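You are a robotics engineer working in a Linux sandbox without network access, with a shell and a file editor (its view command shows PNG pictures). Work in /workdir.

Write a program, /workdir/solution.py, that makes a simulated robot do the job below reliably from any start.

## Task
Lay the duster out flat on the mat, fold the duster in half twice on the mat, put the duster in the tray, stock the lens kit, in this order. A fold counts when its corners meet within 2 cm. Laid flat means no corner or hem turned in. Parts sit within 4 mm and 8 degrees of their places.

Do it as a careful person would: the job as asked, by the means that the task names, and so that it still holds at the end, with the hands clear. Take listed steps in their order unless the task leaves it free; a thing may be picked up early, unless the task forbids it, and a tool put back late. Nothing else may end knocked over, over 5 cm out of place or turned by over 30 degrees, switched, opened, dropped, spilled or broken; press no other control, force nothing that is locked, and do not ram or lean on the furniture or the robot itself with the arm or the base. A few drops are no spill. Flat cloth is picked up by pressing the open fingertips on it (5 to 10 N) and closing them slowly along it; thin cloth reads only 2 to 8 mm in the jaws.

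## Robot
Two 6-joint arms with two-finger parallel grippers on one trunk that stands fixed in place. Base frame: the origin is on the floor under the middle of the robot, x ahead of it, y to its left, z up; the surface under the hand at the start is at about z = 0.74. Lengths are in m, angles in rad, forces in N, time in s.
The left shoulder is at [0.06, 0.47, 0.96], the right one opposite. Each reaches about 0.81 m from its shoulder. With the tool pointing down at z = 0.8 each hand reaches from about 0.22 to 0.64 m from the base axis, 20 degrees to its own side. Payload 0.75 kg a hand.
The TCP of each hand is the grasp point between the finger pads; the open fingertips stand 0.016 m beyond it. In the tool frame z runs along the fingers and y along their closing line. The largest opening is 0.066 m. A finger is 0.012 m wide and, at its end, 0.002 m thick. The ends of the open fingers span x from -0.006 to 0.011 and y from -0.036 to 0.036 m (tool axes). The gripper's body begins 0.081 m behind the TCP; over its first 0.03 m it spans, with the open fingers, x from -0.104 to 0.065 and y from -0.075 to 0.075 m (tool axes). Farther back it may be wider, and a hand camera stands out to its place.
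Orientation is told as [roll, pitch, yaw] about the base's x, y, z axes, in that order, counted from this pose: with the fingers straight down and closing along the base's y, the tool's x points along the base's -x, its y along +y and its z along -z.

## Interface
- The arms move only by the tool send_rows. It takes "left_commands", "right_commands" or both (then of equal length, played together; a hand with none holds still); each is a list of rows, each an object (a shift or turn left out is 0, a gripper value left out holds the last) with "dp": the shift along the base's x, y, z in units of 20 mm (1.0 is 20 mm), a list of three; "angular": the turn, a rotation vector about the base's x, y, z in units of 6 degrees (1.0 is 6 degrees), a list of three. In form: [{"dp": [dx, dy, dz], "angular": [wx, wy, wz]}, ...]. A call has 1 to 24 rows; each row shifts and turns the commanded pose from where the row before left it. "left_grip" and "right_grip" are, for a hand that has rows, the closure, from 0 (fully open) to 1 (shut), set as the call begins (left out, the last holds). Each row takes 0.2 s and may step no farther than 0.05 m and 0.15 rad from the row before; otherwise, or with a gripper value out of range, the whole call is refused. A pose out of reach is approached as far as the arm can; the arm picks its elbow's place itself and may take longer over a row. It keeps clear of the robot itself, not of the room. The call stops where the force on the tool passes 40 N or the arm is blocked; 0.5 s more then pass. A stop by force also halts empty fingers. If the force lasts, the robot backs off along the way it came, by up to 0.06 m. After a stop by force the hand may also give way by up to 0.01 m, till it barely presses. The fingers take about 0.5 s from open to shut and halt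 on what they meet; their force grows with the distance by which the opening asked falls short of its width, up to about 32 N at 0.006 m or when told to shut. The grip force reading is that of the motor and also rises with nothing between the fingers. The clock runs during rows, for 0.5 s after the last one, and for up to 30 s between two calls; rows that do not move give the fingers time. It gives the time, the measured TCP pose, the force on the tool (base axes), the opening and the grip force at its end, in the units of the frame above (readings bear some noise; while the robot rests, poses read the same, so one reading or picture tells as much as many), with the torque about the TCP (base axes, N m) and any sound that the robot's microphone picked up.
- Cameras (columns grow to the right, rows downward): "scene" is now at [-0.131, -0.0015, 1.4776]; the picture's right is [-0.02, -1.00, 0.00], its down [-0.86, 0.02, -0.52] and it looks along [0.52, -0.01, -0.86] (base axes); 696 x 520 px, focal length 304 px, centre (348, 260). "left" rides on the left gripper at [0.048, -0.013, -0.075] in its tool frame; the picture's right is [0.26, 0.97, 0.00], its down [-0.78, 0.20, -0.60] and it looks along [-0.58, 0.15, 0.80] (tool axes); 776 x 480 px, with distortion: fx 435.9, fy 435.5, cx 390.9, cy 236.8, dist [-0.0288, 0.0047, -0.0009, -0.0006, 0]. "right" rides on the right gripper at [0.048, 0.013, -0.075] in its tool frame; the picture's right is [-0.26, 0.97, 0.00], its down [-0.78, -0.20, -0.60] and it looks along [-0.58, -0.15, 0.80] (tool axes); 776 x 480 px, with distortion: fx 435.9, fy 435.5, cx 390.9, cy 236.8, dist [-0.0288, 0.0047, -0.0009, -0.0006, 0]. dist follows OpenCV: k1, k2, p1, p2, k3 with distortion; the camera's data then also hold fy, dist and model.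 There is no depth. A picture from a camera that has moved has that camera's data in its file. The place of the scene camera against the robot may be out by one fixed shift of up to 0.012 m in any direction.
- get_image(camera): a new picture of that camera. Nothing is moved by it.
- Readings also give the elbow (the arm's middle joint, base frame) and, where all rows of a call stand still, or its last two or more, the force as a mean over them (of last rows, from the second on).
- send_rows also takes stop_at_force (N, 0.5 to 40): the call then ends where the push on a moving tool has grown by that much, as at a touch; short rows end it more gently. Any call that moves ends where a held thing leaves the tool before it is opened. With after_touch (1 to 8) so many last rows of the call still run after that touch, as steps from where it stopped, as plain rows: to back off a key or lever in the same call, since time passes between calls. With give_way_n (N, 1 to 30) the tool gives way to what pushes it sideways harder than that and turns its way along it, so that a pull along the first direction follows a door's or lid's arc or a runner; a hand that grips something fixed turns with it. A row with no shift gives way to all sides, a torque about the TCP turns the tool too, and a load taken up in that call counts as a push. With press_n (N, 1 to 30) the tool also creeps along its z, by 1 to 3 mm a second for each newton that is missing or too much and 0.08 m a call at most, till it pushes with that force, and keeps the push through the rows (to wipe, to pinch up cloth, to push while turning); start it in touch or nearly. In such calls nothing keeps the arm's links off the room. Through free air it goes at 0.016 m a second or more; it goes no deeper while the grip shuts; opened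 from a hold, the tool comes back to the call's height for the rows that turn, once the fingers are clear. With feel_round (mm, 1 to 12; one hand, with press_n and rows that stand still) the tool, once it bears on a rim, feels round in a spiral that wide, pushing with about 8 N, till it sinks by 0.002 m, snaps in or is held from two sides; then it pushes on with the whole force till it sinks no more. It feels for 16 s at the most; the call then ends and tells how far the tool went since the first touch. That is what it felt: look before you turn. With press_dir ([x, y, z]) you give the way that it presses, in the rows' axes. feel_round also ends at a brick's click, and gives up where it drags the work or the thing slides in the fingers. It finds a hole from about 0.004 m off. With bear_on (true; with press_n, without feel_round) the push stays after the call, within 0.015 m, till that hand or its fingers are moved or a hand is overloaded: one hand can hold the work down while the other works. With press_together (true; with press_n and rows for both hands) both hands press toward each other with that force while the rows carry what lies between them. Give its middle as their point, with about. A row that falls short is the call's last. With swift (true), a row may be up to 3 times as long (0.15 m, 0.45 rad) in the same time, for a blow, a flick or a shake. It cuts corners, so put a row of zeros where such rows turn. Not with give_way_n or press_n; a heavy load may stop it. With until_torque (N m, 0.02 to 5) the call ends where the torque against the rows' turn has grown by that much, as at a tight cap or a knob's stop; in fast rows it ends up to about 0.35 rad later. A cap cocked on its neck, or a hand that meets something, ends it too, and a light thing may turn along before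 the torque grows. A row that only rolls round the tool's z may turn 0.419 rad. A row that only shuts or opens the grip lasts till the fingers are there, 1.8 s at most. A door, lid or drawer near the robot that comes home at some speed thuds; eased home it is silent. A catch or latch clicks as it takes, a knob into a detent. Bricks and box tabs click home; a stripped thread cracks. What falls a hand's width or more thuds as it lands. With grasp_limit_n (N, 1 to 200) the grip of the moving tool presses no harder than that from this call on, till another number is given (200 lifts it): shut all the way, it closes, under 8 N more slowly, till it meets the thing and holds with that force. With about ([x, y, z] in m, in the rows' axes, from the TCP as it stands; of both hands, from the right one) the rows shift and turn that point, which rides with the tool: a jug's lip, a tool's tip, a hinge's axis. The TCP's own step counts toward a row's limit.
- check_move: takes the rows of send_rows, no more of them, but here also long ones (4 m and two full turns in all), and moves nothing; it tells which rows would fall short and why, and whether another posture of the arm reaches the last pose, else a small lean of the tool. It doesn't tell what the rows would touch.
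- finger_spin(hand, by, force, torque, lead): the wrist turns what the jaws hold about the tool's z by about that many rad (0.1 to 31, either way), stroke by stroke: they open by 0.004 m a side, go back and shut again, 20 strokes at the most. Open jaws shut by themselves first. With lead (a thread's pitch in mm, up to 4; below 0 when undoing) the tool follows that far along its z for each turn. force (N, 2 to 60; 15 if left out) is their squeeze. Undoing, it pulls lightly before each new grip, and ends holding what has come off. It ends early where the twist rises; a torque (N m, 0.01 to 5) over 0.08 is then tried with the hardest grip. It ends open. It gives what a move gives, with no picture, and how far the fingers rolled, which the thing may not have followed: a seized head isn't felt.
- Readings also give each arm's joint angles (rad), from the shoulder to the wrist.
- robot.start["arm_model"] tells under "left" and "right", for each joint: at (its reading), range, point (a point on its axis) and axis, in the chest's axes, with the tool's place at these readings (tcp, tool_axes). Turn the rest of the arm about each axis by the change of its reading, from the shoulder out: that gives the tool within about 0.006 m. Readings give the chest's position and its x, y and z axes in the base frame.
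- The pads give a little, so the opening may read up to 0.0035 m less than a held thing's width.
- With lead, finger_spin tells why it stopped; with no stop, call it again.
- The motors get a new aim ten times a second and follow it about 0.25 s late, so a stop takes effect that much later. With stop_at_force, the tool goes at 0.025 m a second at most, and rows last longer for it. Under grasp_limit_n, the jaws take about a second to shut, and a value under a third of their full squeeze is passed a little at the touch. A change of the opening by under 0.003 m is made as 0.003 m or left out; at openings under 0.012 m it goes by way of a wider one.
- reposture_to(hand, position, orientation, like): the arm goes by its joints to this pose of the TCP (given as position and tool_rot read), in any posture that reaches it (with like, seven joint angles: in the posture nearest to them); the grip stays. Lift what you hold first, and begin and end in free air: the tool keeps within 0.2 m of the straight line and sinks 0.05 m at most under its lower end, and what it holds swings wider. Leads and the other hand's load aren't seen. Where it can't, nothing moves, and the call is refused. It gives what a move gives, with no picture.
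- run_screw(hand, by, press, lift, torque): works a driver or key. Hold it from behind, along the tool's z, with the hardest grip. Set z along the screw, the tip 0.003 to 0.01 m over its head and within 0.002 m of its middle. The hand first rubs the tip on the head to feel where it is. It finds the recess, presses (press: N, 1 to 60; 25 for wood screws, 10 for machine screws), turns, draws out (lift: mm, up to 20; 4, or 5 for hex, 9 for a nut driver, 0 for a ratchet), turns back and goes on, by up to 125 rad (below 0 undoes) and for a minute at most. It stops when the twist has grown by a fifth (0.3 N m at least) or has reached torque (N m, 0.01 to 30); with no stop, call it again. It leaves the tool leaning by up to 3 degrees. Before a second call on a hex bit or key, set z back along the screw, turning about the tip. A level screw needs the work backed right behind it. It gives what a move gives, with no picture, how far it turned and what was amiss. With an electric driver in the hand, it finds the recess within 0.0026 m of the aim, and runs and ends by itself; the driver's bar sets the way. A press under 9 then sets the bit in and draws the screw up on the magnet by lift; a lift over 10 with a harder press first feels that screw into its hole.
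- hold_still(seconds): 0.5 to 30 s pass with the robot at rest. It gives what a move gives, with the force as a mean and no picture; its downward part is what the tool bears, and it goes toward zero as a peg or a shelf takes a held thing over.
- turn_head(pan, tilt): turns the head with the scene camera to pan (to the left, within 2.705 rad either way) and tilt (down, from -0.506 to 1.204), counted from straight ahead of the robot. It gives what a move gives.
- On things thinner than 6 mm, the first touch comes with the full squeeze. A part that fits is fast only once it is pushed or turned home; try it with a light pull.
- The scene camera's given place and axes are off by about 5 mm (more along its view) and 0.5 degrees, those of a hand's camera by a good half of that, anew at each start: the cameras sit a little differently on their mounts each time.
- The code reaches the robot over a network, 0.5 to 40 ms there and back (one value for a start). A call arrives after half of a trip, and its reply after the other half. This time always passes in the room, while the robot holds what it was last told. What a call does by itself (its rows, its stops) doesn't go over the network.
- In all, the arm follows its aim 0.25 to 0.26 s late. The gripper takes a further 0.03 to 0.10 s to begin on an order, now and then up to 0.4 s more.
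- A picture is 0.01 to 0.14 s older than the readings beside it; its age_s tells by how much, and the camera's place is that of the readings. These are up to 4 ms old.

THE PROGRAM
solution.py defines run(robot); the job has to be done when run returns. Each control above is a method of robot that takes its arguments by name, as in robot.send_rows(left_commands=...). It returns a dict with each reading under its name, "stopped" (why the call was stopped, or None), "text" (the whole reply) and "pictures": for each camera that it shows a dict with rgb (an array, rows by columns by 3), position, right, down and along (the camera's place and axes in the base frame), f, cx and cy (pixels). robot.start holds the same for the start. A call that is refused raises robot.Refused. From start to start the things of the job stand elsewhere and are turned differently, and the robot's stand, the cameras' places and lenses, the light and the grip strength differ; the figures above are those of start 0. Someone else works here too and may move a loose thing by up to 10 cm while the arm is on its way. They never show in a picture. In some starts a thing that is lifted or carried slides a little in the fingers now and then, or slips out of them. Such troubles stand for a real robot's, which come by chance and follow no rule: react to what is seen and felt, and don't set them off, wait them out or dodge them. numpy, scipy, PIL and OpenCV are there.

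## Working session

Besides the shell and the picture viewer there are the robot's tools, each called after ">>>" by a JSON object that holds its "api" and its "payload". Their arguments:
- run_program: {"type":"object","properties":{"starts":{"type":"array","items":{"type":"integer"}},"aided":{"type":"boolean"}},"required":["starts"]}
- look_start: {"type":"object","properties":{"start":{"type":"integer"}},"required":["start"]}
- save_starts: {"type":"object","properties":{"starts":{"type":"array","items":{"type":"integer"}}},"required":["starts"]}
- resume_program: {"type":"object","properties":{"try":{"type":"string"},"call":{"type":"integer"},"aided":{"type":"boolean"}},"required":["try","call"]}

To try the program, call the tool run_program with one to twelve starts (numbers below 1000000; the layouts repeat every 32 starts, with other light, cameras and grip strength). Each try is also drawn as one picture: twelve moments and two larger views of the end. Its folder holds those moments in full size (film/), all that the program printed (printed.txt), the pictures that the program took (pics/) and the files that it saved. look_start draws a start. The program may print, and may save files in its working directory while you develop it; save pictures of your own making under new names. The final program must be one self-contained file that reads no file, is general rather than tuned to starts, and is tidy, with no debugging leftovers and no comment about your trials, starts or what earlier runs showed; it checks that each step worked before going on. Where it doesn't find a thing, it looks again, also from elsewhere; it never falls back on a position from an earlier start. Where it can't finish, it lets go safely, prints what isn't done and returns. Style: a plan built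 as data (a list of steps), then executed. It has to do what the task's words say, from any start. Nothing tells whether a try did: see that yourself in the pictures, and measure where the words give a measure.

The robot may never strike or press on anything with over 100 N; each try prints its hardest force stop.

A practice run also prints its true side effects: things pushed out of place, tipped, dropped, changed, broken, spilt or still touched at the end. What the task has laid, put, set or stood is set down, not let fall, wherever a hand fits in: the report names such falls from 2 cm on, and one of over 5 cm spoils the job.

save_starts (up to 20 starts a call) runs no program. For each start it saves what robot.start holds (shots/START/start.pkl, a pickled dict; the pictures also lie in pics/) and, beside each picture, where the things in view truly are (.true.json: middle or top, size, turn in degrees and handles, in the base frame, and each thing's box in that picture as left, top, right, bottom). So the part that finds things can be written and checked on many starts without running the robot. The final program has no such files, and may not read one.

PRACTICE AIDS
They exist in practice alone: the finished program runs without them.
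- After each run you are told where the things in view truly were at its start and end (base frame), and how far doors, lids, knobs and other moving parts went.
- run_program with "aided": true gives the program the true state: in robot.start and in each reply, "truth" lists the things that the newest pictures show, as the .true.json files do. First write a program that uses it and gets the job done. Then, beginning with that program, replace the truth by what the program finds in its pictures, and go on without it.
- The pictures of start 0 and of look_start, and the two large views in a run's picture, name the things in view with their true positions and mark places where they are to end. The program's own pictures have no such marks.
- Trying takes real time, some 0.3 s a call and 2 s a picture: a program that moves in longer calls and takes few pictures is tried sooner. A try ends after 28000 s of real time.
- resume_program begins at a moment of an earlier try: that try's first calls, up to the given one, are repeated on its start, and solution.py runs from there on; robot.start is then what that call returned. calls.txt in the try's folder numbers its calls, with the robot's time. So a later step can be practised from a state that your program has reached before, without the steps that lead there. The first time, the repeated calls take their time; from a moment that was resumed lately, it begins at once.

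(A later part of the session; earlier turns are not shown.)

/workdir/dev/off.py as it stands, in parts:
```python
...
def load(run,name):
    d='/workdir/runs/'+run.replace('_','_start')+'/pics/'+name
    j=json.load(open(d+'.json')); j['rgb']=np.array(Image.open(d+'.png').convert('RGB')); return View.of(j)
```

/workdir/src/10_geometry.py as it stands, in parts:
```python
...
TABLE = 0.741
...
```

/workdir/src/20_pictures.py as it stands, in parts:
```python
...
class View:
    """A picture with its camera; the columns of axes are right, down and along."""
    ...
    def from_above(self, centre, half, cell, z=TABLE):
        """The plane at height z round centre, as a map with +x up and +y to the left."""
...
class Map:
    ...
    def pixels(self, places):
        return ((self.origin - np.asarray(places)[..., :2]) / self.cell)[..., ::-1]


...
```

View /workdir/pics/a.png

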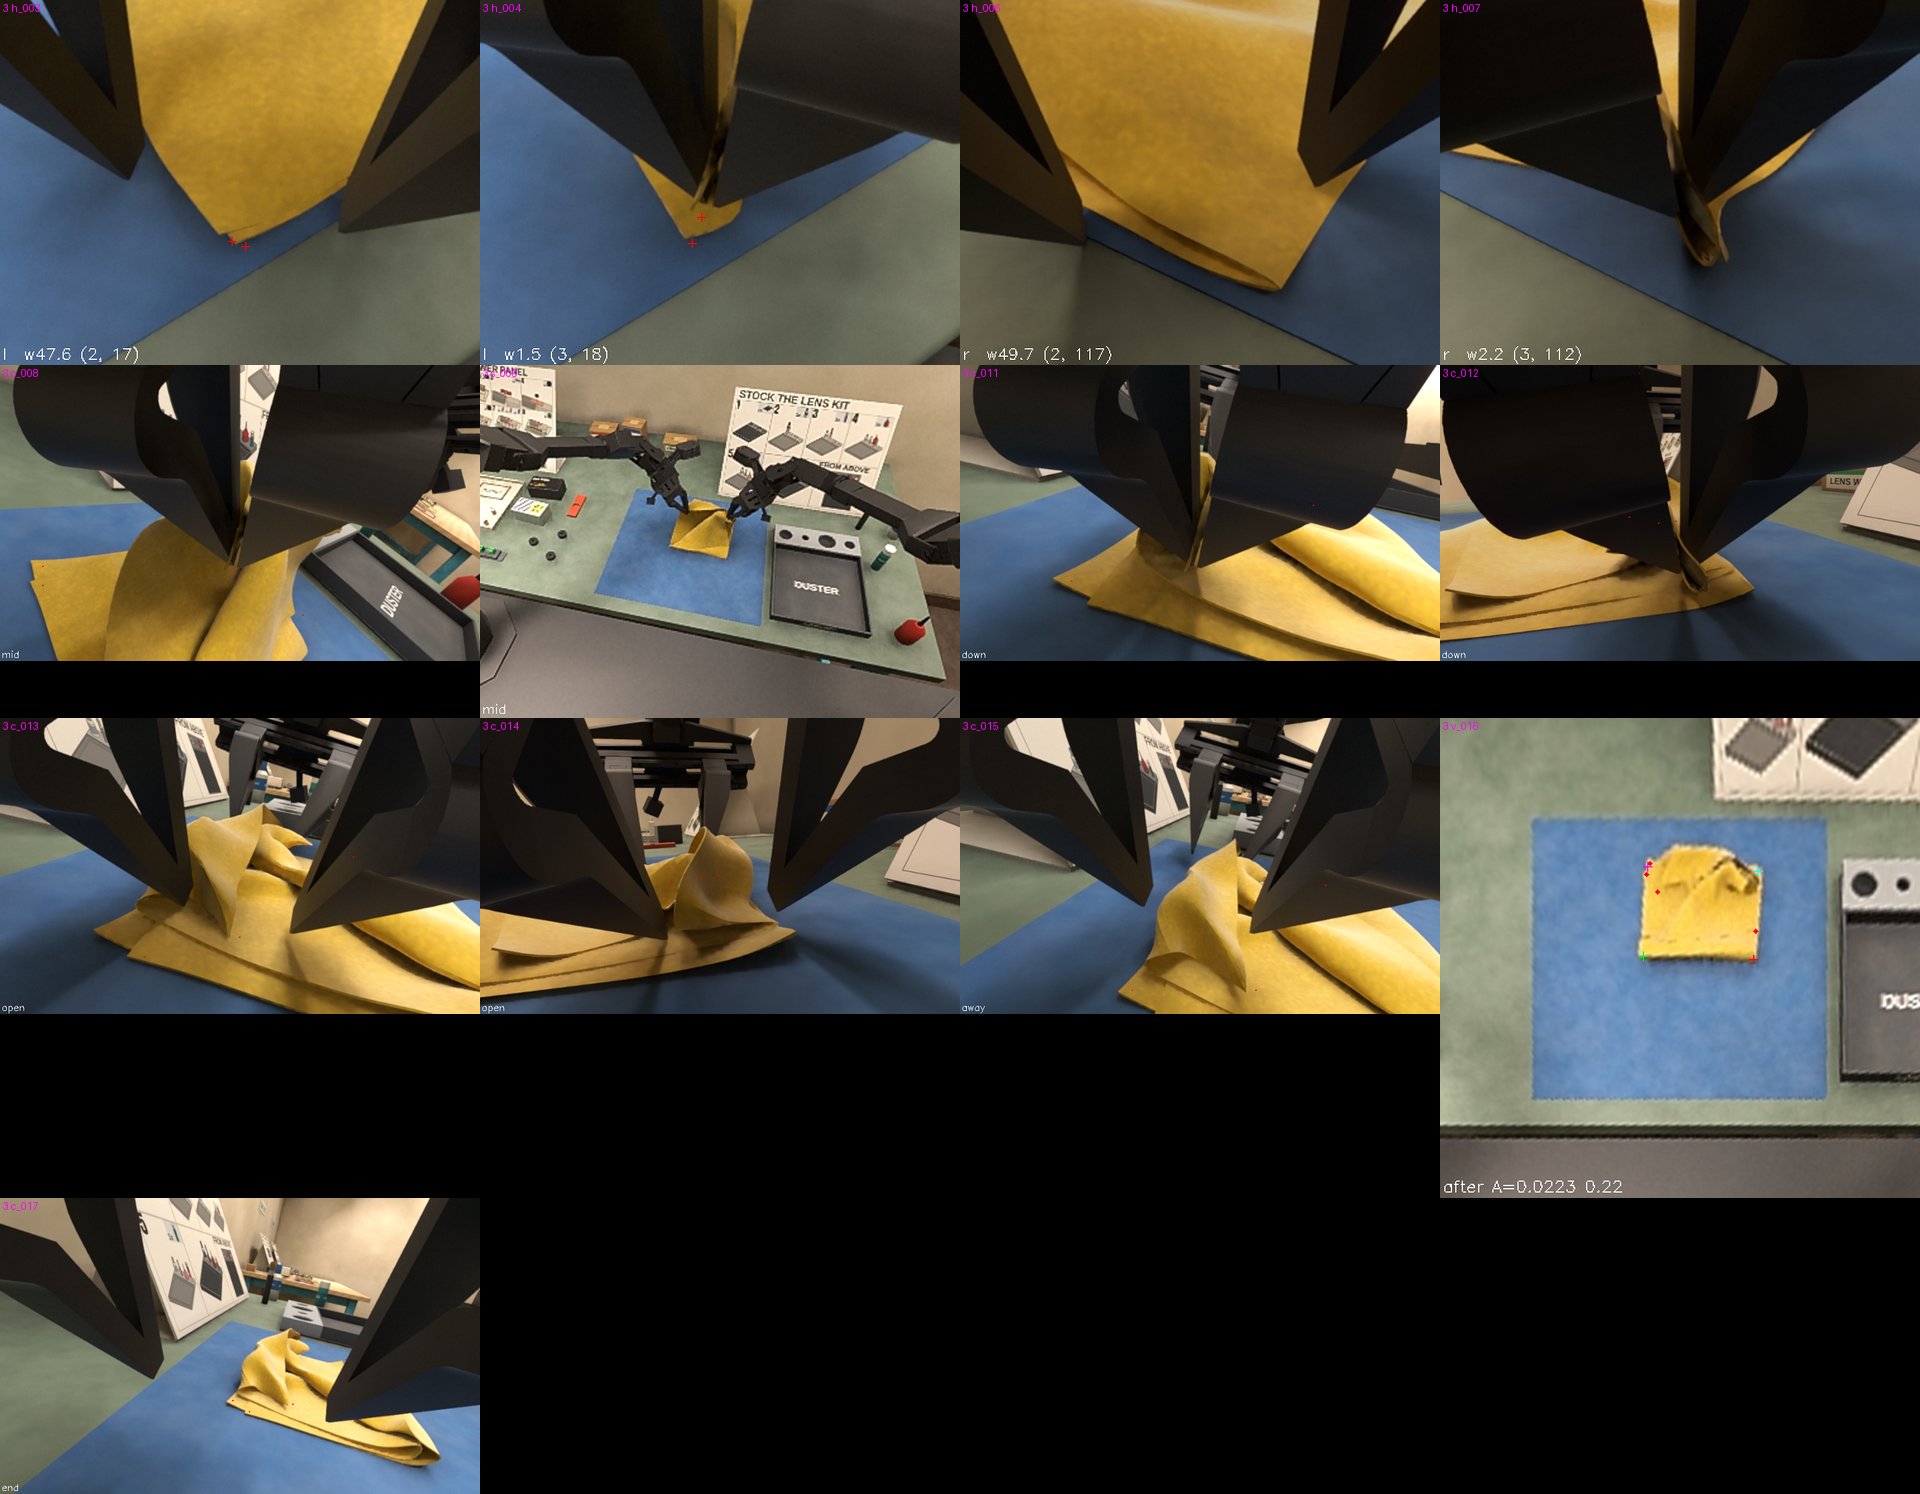

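```bash
cd /workdir; ls runs/072_start*/close_*.pkl; python3 - <<'EOF'
import cv2,numpy as np,glob,pickle
exec(open('src/10_geometry.py').read()); exec(open('src/20_pictures.py').read())
rows=[]
for f in sorted(glob.glob('runs/072_start*/close_*.pkl')):
    out,own,cs=pickle.load(open(f,'rb')); r=[]
    for o in out:
        v=View(*o); ch=v.from_above(cs[0]-[0.03,0.03],0.06,0.0003,TABLE+0.004); im=ch.rgb.copy()
        for c in own: cv2.circle(im,tuple(ch.pixels(c).round().astype(int).tolist()),2,(255,0,0),-1)
        cv2.putText(im,f.split('/')[1],(2,14),0,0.5,(255,0,255)); r.append(im[...,::-1])
    rows.append(np.vstack(r))
cv2.imwrite('pics/a.png',cv2.resize(np.hstack(rows),None,fx=0.8,fy=0.8,interpolation=cv2.INTER_AREA))
EOF
```

```text
runs/072_start1/close_075.pkl
runs/072_start12/close_057.pkl
runs/072_start2/close_086.pkl
runs/072_start4/close_073.pkl
runs/072_start5/close_069.pkl
runs/072_start9/close_069.pkl
```

View /workdir/pics/a.png

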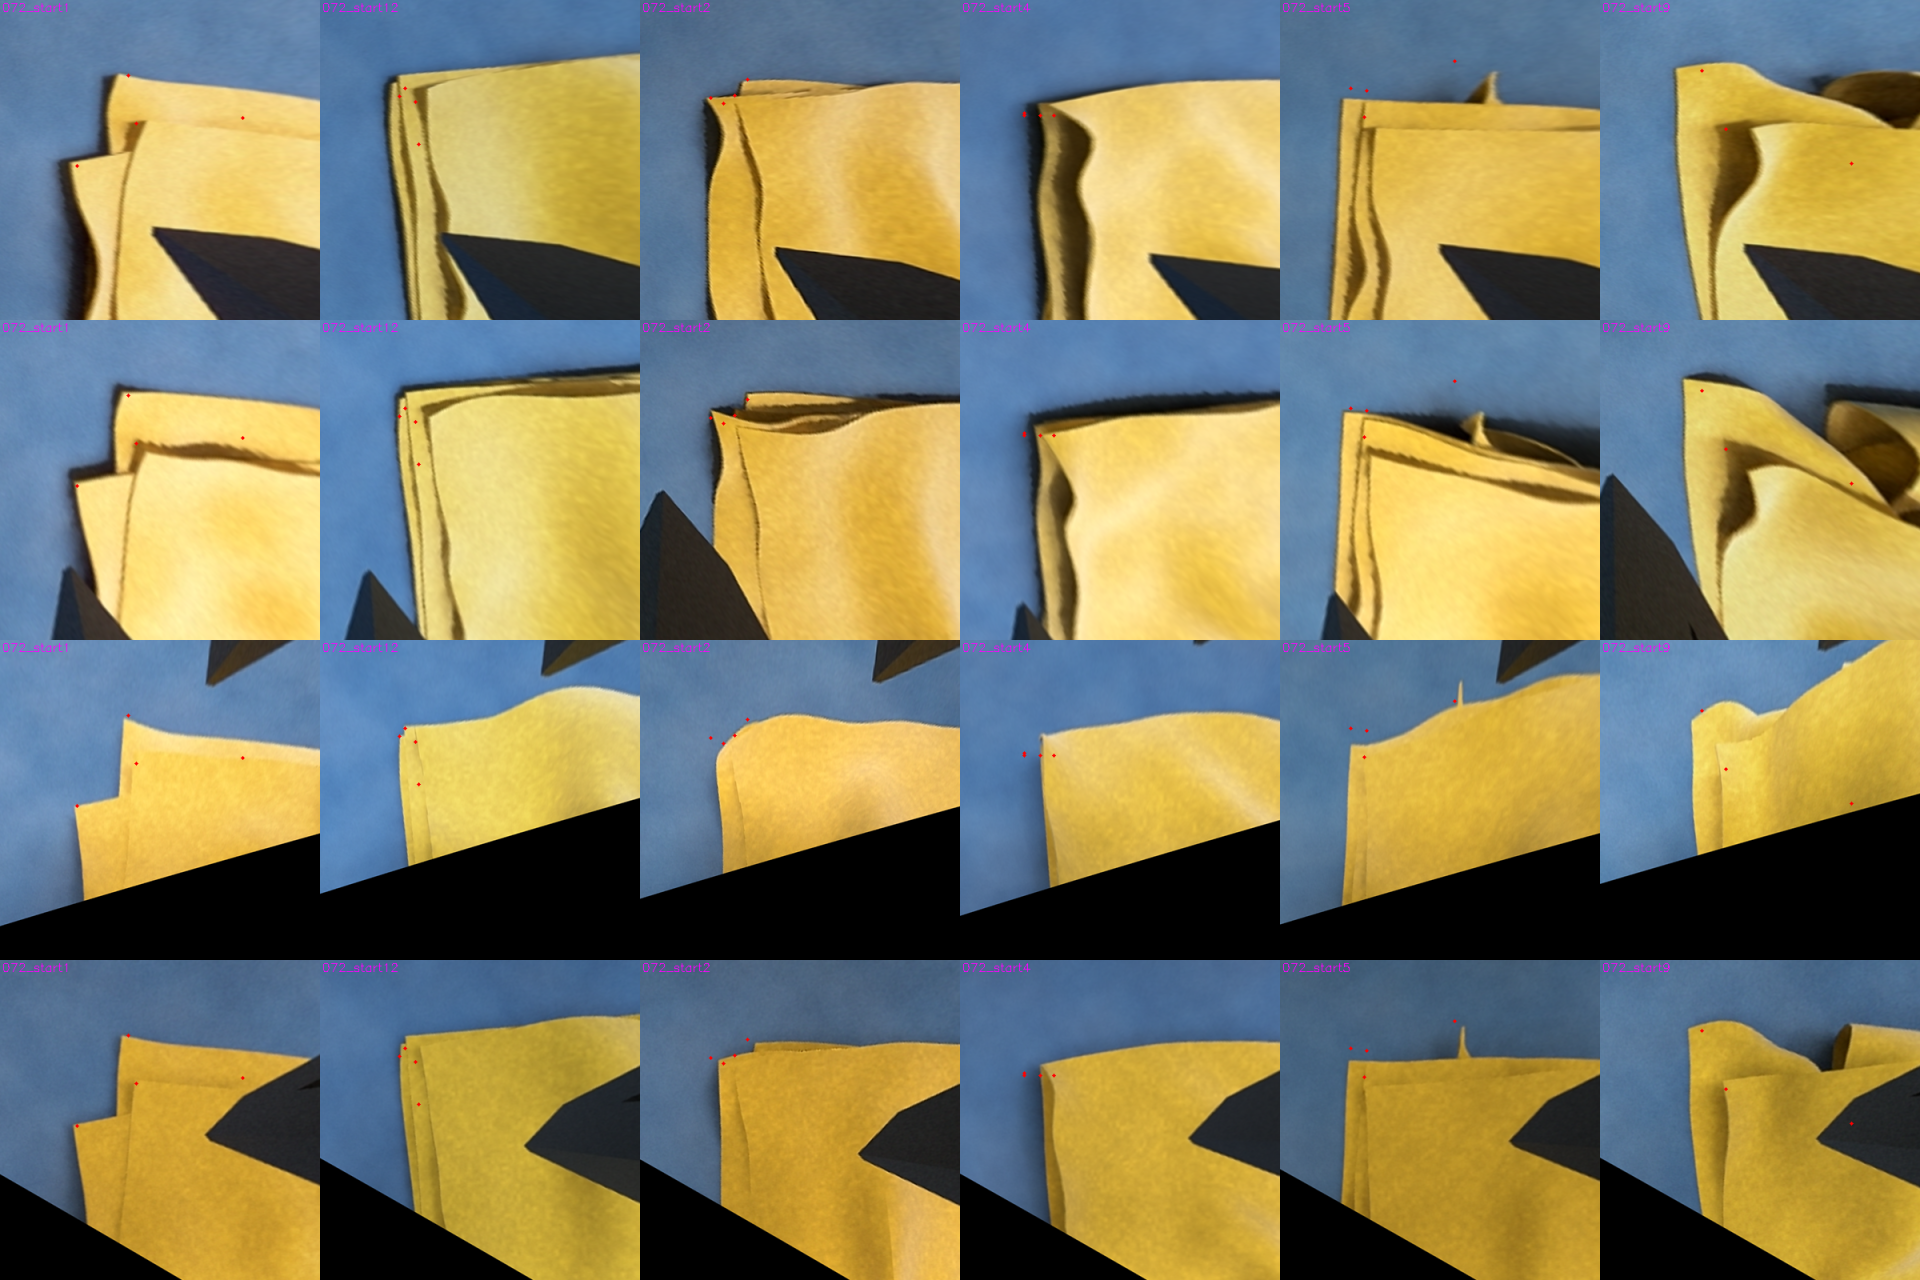

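```bash
cd /workdir && wc -l src/* && cat build.sh && cat src/00* src/05* src/10_geometry* 2>/dev/null
```

```text
   79 src/05_dev.py
  135 src/10_geometry.py
  161 src/20_pictures.py
   54 src/25_fitting.py
  200 src/30_arms.py
  267 src/40_pinch.py
  433 src/50_spread.py
  180 src/60_fold.py
  175 src/75_kitsight.py
  251 src/80_kit.py
   47 src/85_tray.py
   57 src/90_plan.py
 2039 total
#!/bin/bash
# usage: build.sh [extra files] : development build
cd /workdir; cat src/05_dev.py src/[1-9]*.py "$@" > solution.py; echo; echo 'run = dev(run)' >> solution.py; python3 -m py_compile solution.py && echo built
import time, pickle, traceback
import numpy as np, cv2
_T0=time.time(); _log=open('log.txt','w'); _N=[0]; TRUTH={}; _calls=[0]; MAXCALLS=[150]
def _f(x):
    if isinstance(x,np.ndarray): return np.round(x,3).tolist()
    if isinstance(x,(float,np.floating)): return round(float(x),4)
    if isinstance(x,(list,tuple)): return [_f(y) for y in x]
    if isinstance(x,dict): return {k:_f(y) for k,y in x.items()}
    return x
def log(*a): print(*[_f(x) for x in a],file=_log,flush=True)
def show(rig,hands):
    L=rig.state
    log('  >',_calls[0],L['time'],*[f"{h[0]} {_f(rig.pose(h)[:3])} {rig.pose(h)[3:].round().astype(int).tolist()} F{L[h+'_contact_force']} w{L[h+'_width']}/{L[h+'_grip_force']}" for h in hands],(L['stopped'] or '')[:100],'SHORT '+L['text'][L['text'].find('short by')-90:][:160].replace('\n',' ') if 'short by' in L['text'] else '')
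def save(name,rgb,marks=(),text='',scale=1):
    im=cv2.resize(np.ascontiguousarray(rgb),None,fx=scale,fy=scale,interpolation=cv2.INTER_CUBIC)
    for i,m in enumerate(marks):
        if np.abs(m).max()<1e4: cv2.drawMarker(im,tuple(int(round((v+0.5)*scale)) for v in m),[(255,0,255),(0,255,0),(255,0,0),(0,255,255)][i%4],0,9,1)
    if im.shape[:2]==(480,776): im=np.ascontiguousarray(im[::-1,::-1])
    cv2.putText(im,text,(2,im.shape[0]-6),0,0.5,(255,255,255))
    _N[0]+=1; cv2.imwrite(f'{name}_{_N[0]:03d}.png',im[...,::-1]); log('  pic',f'{name}_{_N[0]:03d}',text,'rt',round(time.time()-_T0))
def dump(name,obj): pickle.dump(obj,open(f'{name}_{_N[0]:03d}.pkl','wb'))
class Spy:
    def __init__(s,r): s._r=r; s.start=r.start; s.Refused=r.Refused; s._t(r.start)
    def _t(s,o):
        for t in o.get('truth') or []: TRUTH[t['name']+('2' if t['name']=='tray' and 'top' in t else '')]=t
    def __getattr__(s,k):
        def f(**kw):
            _calls[0]+=1; assert _calls[0]<MAXCALLS[0],'too many calls'; o=getattr(s._r,k)(**kw); s._t(o); return o
        return f
def dev(fn):
    def run(robot):
        try: fn(Spy(robot))
        except Exception: log(traceback.format_exc()); print('EXC')
    return run
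def own(): return np.array(TRUTH['duster']['own_corners']) if 'duster' in TRUTH else np.zeros((0,3))
def off_corner(p):
    c=own()
    if not len(c): return None
    d=np.linalg.norm(c[:,:len(p)]-p,axis=1); return (int(d.argmin()),round(d.min()*1000))
def hp(rig,h,text=''):
    v=rig.look(h); p,a=rig.tool(h); w=rig.width(h)/2; im=v.rgb.copy()
    for c in own(): cv2.drawMarker(im,tuple(int(x) for x in np.clip(v.project(c),-999,999)),(255,0,0),0,9,1)
    save('h',np.ascontiguousarray(im[::-1,::-1][130:480,160:620]),text=f"{h[0]} {text} w{rig.width(h)*1000:.1f} {off_corner(rig.tips(h))}")
def vp(view,chart,text,marks=()):
    im=chart.rgb.copy(); t=TRUTH.get('duster')
    for i,c in enumerate(own()): cv2.circle(im,tuple(int(round(x)) for x in chart.pixels(view.on_plane(view.project(c)))),2,(255,0,0),-1)
    log('TOP',text,t and (t['own_corners'],t['lies_open'],t['top_z']))
    save('v',im,[chart.pixels(m) for m in marks],f"{text} {t and t['lies_open']}")
def _dots(v,pts,im,col):
    for q in v.project(np.array(pts)): cv2.circle(im,tuple(np.clip(q,-999,1999).round().astype(int).tolist()),1,col,-1)
def kp(v,p,foot,axis,text):
    im=(255*(v.rgb/255.)**0.7).astype(np.uint8); front,side,d,h=[a[0] for a in facing(v,foot[None],axis[None])]
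    z,r,sl,_=p.slices(0.004).T; g=np.arccos(np.clip((r+sl*(h-z))/d,-1,1))
    pts=[foot+zz*axis+rr*(np.cos(a)*front+np.sin(a)*side) for sg in (1,-1) for zz,rr,a in zip(z,r,sg*g)]
    pts+=[foot+zz*axis+rr*(np.cos(a)*front+np.sin(a)*side) for zz,rr in [(0,p.radius)]+[(b[0],b[2]) for b in p.bands] for a in np.linspace(-1.1,1.1,7)]
    _dots(v,pts,im,(0,255,0)); save('k',im,text=text); log('KP',p.name,text)
def kr(v,rack,text):
    im=v.rgb.copy(); _dots(v,placed(rack_edges(0),rack)[0],im,(255,0,255)); save('k',im,text=text); log('KR',rack,text)
def true_gap(p):
    if p.name not in TRUTH or 'tray' not in TRUTH: return None
    tr=TRUTH['tray']; yaw=tr['yaw']+90; r0=np.r_[np.array(tr['centre'][:2])+0.108*towards(yaw),RACK_TOP,yaw]; t=TRUTH[p.name]
    return ((hole_of(p,r0)-np.r_[t['centre'][:2],t['foot_top_z'][0]])*1000).round(),t['tilt']
def sv(rig,t=''): save('s',rig.look('scene').rgb[120:400,200:580],scale=1.5,text=t)
def spread_of():
    c=own()
    if not len(c): return None
    return (np.linalg.norm(c[:,None,:2]-c[:,:2],axis=2).max()*1000).round(), ((c-[*c[0,:2],TABLE])*1000).round().astype(int).tolist()
def gaps():
    c=own()
    if not len(c): return None
    d=np.linalg.norm(c[:,None,:2]-c[:,:2],axis=2); return (np.sort(d,axis=1)[:,1:].max(0)*1000).round().tolist(), TRUTH['duster']['lies_open'], TRUTH['duster']['top_z']
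def sv2(rig,t=''): save('s',rig.look('scene').rgb[0:360,170:530],text=t)
def closeups(rig,mat):
    sh=sheet_seen(rig,mat,'pre'); c=sh.corners[0]; out=[]
    for yaw,tilt in [(-90,35),(-135,35),(0,35),(-45,0)]:
        if wrist_for('left',c,yaw,0,tilt) is None and yaw==-135: tilt=15
        v=look_closely(rig,{'left':c},{'left':(yaw,tilt)})['left']; out.append((v.rgb,v.position,v.axes,v.lens,v.distortion))
        im=v.rgb.copy(); _dots(v,own(),im,(255,0,0)); save('c',im,text=f'{yaw} {gaps()}')
    dump('close',(out,own(),sh.corners))
"""Spread the duster, fold it twice, lay it in the tray and stock the lens kit.

Lengths are in metres, angles in degrees, places in the base frame.  A hand's
pose is (x, y, z, yaw, lean_x, lean_y): the jaws close at right angles to the
heading yaw, and the fingers lean from straight down towards (lean_x, lean_y).
"""
from dataclasses import dataclass
from functools import partial
from itertools import permutations

import cv2
import numpy as np
from numpy.linalg import norm
from scipy.ndimage import gaussian_filter1d, minimum_filter1d
from scipy.optimize import least_squares
from scipy.spatial.transform import Rotation

HANDS = ("left", "right")
SIDE_OF = {"left": 1, "right": -1}
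SHOULDER = {"left": np.array([0.06, 0.47, 0.96]), "right": np.array([0.06, -0.47, 0.96])}
UPPER_ARM, FOREARM, WRIST_TO_TCP = 0.3059, 0.3, 0.2
FINGERTIP, FULL_OPENING = 0.016, 0.066
PARKED = {"left": (0.25, 0.45, 1.05, -10, 10, 0), "right": (0.25, -0.33, 1.05, 30, 9, 5)}
POSE_SCALE = np.array([1, 1, 1, 0.002, 0.002, 0.002])
UP = np.array([0.0, 0.0, 1.0])
FINGERS_DOWN = np.diag([-1.0, 1.0, -1.0])

TABLE = 0.741
MAT_HALF = np.array([0.19, 0.20])
SIDE = 0.316


class Failed(Exception):
    """A step could not be done."""


# ---------------------------------------------------------------- geometry

def unit(v):
    return np.asarray(v, float) / norm(v)


def heading(v):
    return np.degrees(np.arctan2(v[1], v[0]))


def towards(angle):
    return np.array([np.cos(np.radians(angle)), np.sin(np.radians(angle))])


def wrap(angle):
    return (angle + 180) % 360 - 180


def at(p, z):
    return np.array([p[0], p[1], z], float)


def bearing(hand, p):
    return heading((p[0] - SHOULDER[hand][0], p[1] - SHOULDER[hand][1]))


def turn(rotvec):
    return Rotation.from_rotvec(rotvec).as_matrix()


def turn_between(a, b):
    return Rotation.from_matrix(b @ a.T).as_rotvec()


def leaning(lean_x, lean_y):
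    return turn(np.radians([lean_y, -lean_x, 0]))


def tool_axes(yaw, lean_x, lean_y):
    return leaning(lean_x, lean_y) @ turn(UP * np.radians(yaw)) @ FINGERS_DOWN


def lowest_edge(axes):
    """Where the fingertips first meet the table, from the TCP."""
    return axes @ [np.interp(-axes[2, 0], [-0.15, 0.15], [-0.003, 0.0075]), 0, FINGERTIP]


def tips_at(p, z, yaw, tilt=0, lean=None):
    """The pose with the fingertips over p at height z, tilted towards the heading lean (or yaw)."""
    wrist = np.r_[yaw, tilt * towards(yaw if lean is None else lean)]
    return np.r_[at(p, z) - lowest_edge(tool_axes(*wrist)), wrist]


def posture(hand, p, axes):
    """Joint angles (rad) for a pose, and the tool's twist per radian of each joint."""
    shoulder, along = SHOULDER[hand], axes[:, 2]
    wrist = p - WRIST_TO_TCP * along
    span = wrist - shoulder
    length = np.clip(norm(span), 0.05, UPPER_ARM + FOREARM - 1e-4)
    outward = unit(at(span, 0))
    sideways = np.cross(UP, outward)
    lean = np.arctan2(span @ outward, span[2]) - np.arccos(
        (UPPER_ARM ** 2 + length ** 2 - FOREARM ** 2) / (2 * UPPER_ARM * length))
    bend = np.arccos((length ** 2 - UPPER_ARM ** 2 - FOREARM ** 2) / (2 * UPPER_ARM * FOREARM))
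    elbow = shoulder + UPPER_ARM * (outward * np.sin(lean) + UP * np.cos(lean))
    forearm = outward * np.sin(lean + bend) + UP * np.cos(lean + bend)
    hinge = unit(np.cross(forearm, along) + 1e-9)
    angles = np.array([
        np.arctan2(span[1], span[0]), lean, bend,
        np.arctan2(sideways @ along, np.cross(sideways, forearm) @ along),
        np.arccos(np.clip(forearm @ along, -1, 1)),
        np.arctan2(np.cross(hinge, axes[:, 1]) @ along, hinge @ axes[:, 1])])
    about = np.array([UP, sideways, sideways, forearm, hinge, along])
    levers = p - np.array([shoulder, shoulder, elbow, wrist, wrist, wrist])
    return angles, np.c_[about, np.cross(about, levers)].T


def reachable(hand, pose, least_bend=0.4):
    """Whether a pose keeps clear of joint limits, full stretch and a straight wrist."""
    angles, _ = posture(hand, np.asarray(pose[:3], float), tool_axes(*pose[3:]))
    roll = 2.7 if pose[2] > 0.9 else 1.5
    return bool(np.all(angles > [-1.7, -1.5, least_bend, -roll, 0.22, -2.85])
                and np.all(angles < [1.7, 1.37, 2.45, roll, 2.05, 2.85]))


def leant(pose, lean):
    """The pose with that much more lean, turned about the fingertips."""
    wrist = pose[3:] + np.r_[0, lean]
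    return np.r_[pose[:3] + FINGERTIP * (tool_axes(*pose[3:]) - tool_axes(*wrist))[:, 2], wrist]


def within_reach(hand, pose):
    """The pose with the least added lean at which it is reachable; high up, with room to spare."""
    outward = towards(bearing(hand, pose))
    for least_bend in (np.interp(pose[2], [0.83, 0.95], [0.4, 0.75]), 0.55, 0.4, 0.25):
        for extra in sorted(range(-40, 82, 2), key=abs):
            if reachable(hand, leant(pose, extra * outward), least_bend):
                return leant(pose, extra * outward)
    return pose
```

```bash
cd /workdir && cat src/20_pictures* src/25_fitting*
```

```text
# ---------------------------------------------------------------- pictures

@dataclass
class View:
    """A picture with its camera; the columns of axes are right, down and along."""
    rgb: np.ndarray
    position: np.ndarray
    axes: np.ndarray
    lens: np.ndarray
    distortion: np.ndarray

    @classmethod
    def of(cls, picture):
        lens = [[picture["f"], 0, picture["cx"] - 0.5],
                [0, picture.get("fy", picture["f"]), picture["cy"] - 0.5], [0, 0, 1]]
        return cls(np.ascontiguousarray(picture["rgb"]), np.array(picture["position"], float),
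                   np.column_stack([picture["right"], picture["down"], picture["along"]]),
                   np.array(lens, float), np.array(picture.get("dist", np.zeros(5)), float))

    def moved(self, twist, pivot):
        rotation = turn(twist[:3])
        return View(self.rgb, pivot + twist[3:] + rotation @ (self.position - pivot),
                    rotation @ self.axes, self.lens, self.distortion)

    def in_frame(self, origin, axes):
        return View(self.rgb, (self.position - origin) @ axes, axes.T @ self.axes, self.lens, self.distortion)

    def project(self, points):
        local = (np.asarray(points, float) - self.position) @ self.axes
        depth = np.maximum(local[..., 2], 1e-4)
        x, y = local[..., 0] / depth, local[..., 1] / depth
        k1, k2, p1, p2, k3 = self.distortion
        r2 = np.minimum(x * x + y * y, 3)
        gain = 1 + r2 * (k1 + r2 * (k2 + r2 * k3))
        x, y = (x * gain + 2 * p1 * x * y + p2 * (r2 + 2 * x * x),
                y * gain + 2 * p2 * x * y + p1 * (r2 + 2 * y * y))
        return np.stack([x, y], -1) * self.lens.diagonal()[:2] + self.lens[:2, 2]

    def rays(self, pixels):
        pixels = np.asarray(pixels, float)
        flat = cv2.undistortPoints(pixels.reshape(-1, 1, 2), self.lens, self.distortion)
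        return flat.reshape(pixels.shape) @ self.axes[:, :2].T + self.axes[:, 2]

    def on_plane(self, pixels, z=TABLE):
        rays = self.rays(pixels)
        return self.position + rays * (z - self.position[2]) / rays[..., 2:]

    def from_above(self, centre, half, cell, z=TABLE):
        """The plane at height z round centre, as a map with +x up and +y to the left."""
        steps = half - (np.arange(round(2 * half / cell)) + 0.5) * cell
        grid = np.stack(np.broadcast_arrays(centre[0] + steps[:, None], centre[1] + steps, z), -1)
        pixels = np.clip(self.project(grid), -1e4, 1e4).astype(np.float32)
        return Map(cv2.remap(self.rgb, pixels[..., 0], pixels[..., 1], cv2.INTER_CUBIC),
                   np.asarray(centre[:2]) + half - cell / 2, cell)


@dataclass
class Map:
    rgb: np.ndarray
    origin: np.ndarray
    cell: float

    def places(self, pixels):
        return self.origin - np.asarray(pixels)[..., ::-1] * self.cell

    def pixels(self, places):
        return ((self.origin - np.asarray(places)[..., :2]) / self.cell)[..., ::-1]


def channels(rgb):
    return cv2.split(cv2.GaussianBlur(rgb, (0, 0), 0.8).astype(np.float32) + 1)


def grown(mask, size):
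    return cv2.dilate(mask.astype(np.uint8), np.ones((size, size))) > 0


def opened(mask, size):
    return cv2.morphologyEx(mask.astype(np.uint8), cv2.MORPH_OPEN, np.ones((size, size))) > 0


def largest(mask):
    count, labels, stats, _ = cv2.connectedComponentsWithStats(mask.astype(np.uint8))
    return labels == 1 + np.argmax(stats[1:, 4]) if count > 1 else mask


def pixels_of(mask):
    return np.argwhere(mask)[:, ::-1].astype(float)


def sample(mask, pixels):
    """The mask's values at these pixels; False outside the picture."""
    columns, rows = np.moveaxis(np.clip(np.round(pixels), -1, mask.shape[::-1]).astype(int) + 1, -1, 0)
    return np.pad(mask, 1)[rows, columns]


def duster_mask(rgb):
    r, g, b = channels(rgb)
    return (r - b > 0.30 * r) & (r > g) & (g > 0.62 * r) & (g - b > 0.2 * r) & (r > 50)


def yellower_than_walls(rgb):
    """The duster against the room, whose walls take on the camera's colour cast."""
    r, g, b = channels(rgb)
    yellow = (g - b) / (g + b + 20)
    warm = (r > 0.98 * g) & (g > 0.62 * r)
    return warm & (yellow > np.percentile(yellow[warm & (g > 45)], 35) + 0.12)


@dataclass
class Tip:
    """A convex corner of the cloth's outline."""
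    point: np.ndarray
    outward: np.ndarray
    angle: float


def outline_of(chart, mask, spacing=0.002):
    """The mask's outer border as evenly spaced places."""
    contours, _ = cv2.findContours(mask.astype(np.uint8), cv2.RETR_EXTERNAL, cv2.CHAIN_APPROX_NONE)
    border = chart.places(max(contours, key=len)[:, 0])
    border = gaussian_filter1d(border, 1.5, axis=0, mode="wrap")
    border = np.vstack([border, border[:1]])
    along = np.r_[0, np.cumsum(norm(np.diff(border, axis=0), axis=1))]
    even = np.arange(0, along[-1], spacing)
    return np.column_stack([np.interp(even, along, coordinate) for coordinate in border.T])


def tips_of(outline, arm=13, bluntest=140):
    """The corners of an outline, each measured between the points arm steps before and after it."""
    before, after = np.roll(outline, arm, 0) - outline, np.roll(outline, -arm, 0) - outline
    sense = np.sign(cv2.contourArea(outline.astype(np.float32), oriented=True))
    angles = sense * (heading(before.T) - heading(after.T)) % 360
    sharpest = minimum_filter1d(angles, arm + 1, mode="wrap")
    return [Tip(outline[i], -unit(unit(before[i]) + unit(after[i])), angles[i])
            for i in np.flatnonzero((angles == sharpest) & (angles < bluntest))]


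def mat_mask(rgb):
    r, g, b = channels(rgb)
    return largest(opened((b > 1.08 * g) & (b > 1.3 * r) & (b > 50), 3))


def mat_border(rgb):
    """Pixels where the mat meets the bare table."""
    r, g, b = channels(rgb)
    mat = mat_mask(rgb)
    bare = opened((g > 1.03 * b) & (g > 0.97 * r) & (g > 60), 5)
    border = mat & grown(~mat, 3) & grown(bare, 9) & ~grown(duster_mask(rgb), 17)
    pixels = pixels_of(border)
    return pixels[::max(1, len(pixels) // 150)]


def off_border(view, pixels, mat):
    """How far, in pixels, seen points are from the mat's outline."""
    points = view.on_plane(pixels)
    gap = np.max(np.abs(points[:, :2] - mat) - MAT_HALF, axis=1)
    sight = points - view.position
    return gap * view.lens[0, 0] * -sight[:, 2] / np.sum(sight ** 2, axis=1)


# ---------------------------------------------------------------- fitting shapes to pictures

def log_colours(view, blur=0.8):
    return np.log(cv2.GaussianBlur(view.rgb.astype(np.float32), (0, 0), blur) + 12)


def read_at(picture, view, points):
    """The picture's values where it shows these points; not a number outside it."""
    pixels = np.clip(view.project(points), -1e4, 1e4).astype(np.float32).reshape(len(points), -1, 2)
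    values = cv2.remap(picture, pixels[..., 0], pixels[..., 1], cv2.INTER_LINEAR, borderValue=[np.nan] * 4)
    return values.reshape(points.shape[:-1] + picture.shape[2:])


def grid_round(centre, half, step):
    lines = [middle + np.arange(-reach, reach + pace / 2, pace) for middle, reach, pace in zip(centre, half, step)]
    return np.stack(np.meshgrid(*lines), -1).reshape(-1, len(centre))


def fit(score, guess, spread, blurs):
    """The values near a guess that score best, and their score.

    Ever closer swarms of values are tried; score also takes the width of the edges that it is to look for.
    """
    random = np.random.default_rng(0)
    middle, scatter = np.zeros(len(guess)), np.eye(len(guess))
    for blur in np.geomspace(*blurs, 14):
        tries = random.multivariate_normal(middle, scatter, 300)
        scores = score(guess + tries * spread, blur) - 0.004 * np.sum(tries ** 2, axis=1)
        best = tries[np.argsort(-scores)[:40]]
        scatter = 0.3 * scatter + 0.7 * (best - middle).T @ (best - middle) / len(best)
        middle = best.mean(0)
    found = guess + middle * spread
    return found, score(found[None], blurs[1])[0]


FINGER_EDGES = [((0.0146, 0.045, -0.0135), (0.0075, 0.0353, 0.0165), (1, 0, 0.6)),
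                ((0.0075, 0.0333, 0.0165), (-0.0023, 0.0333, 0.0165), (0, -1, 0)),
                ((-0.0023, 0.0333, 0.0165), (-0.0076, 0.0333, -0.0135), (0, -1, 0))]


def camera_offset(views):
    """How far a hand's camera sits from its given place, by the open fingers in views in the tool's frame."""
    light = np.max([log_colours(view).mean(2) for view in views], axis=0)
    points = np.vstack([np.linspace(start, end, 13)[1:-1] for start, end, _ in FINGER_EDGES])
    outward = np.repeat([way for _, _, way in FINGER_EDGES], 11, axis=0)
    points, outward = (np.vstack([one, one * [1, -1, 1]]) for one in (points, outward))

    def score(offsets, blur):
        outside, inside = (read_at(light, views[0], points - offsets[:, None] + way * blur * outward) for way in (1, -1))
        return np.nan_to_num((outside - inside) / (np.abs(outside - inside) + 0.3)).mean(1)

    return fit(score, np.zeros(3), np.full(3, 0.004), (0.003, 0.0003))[0]
```

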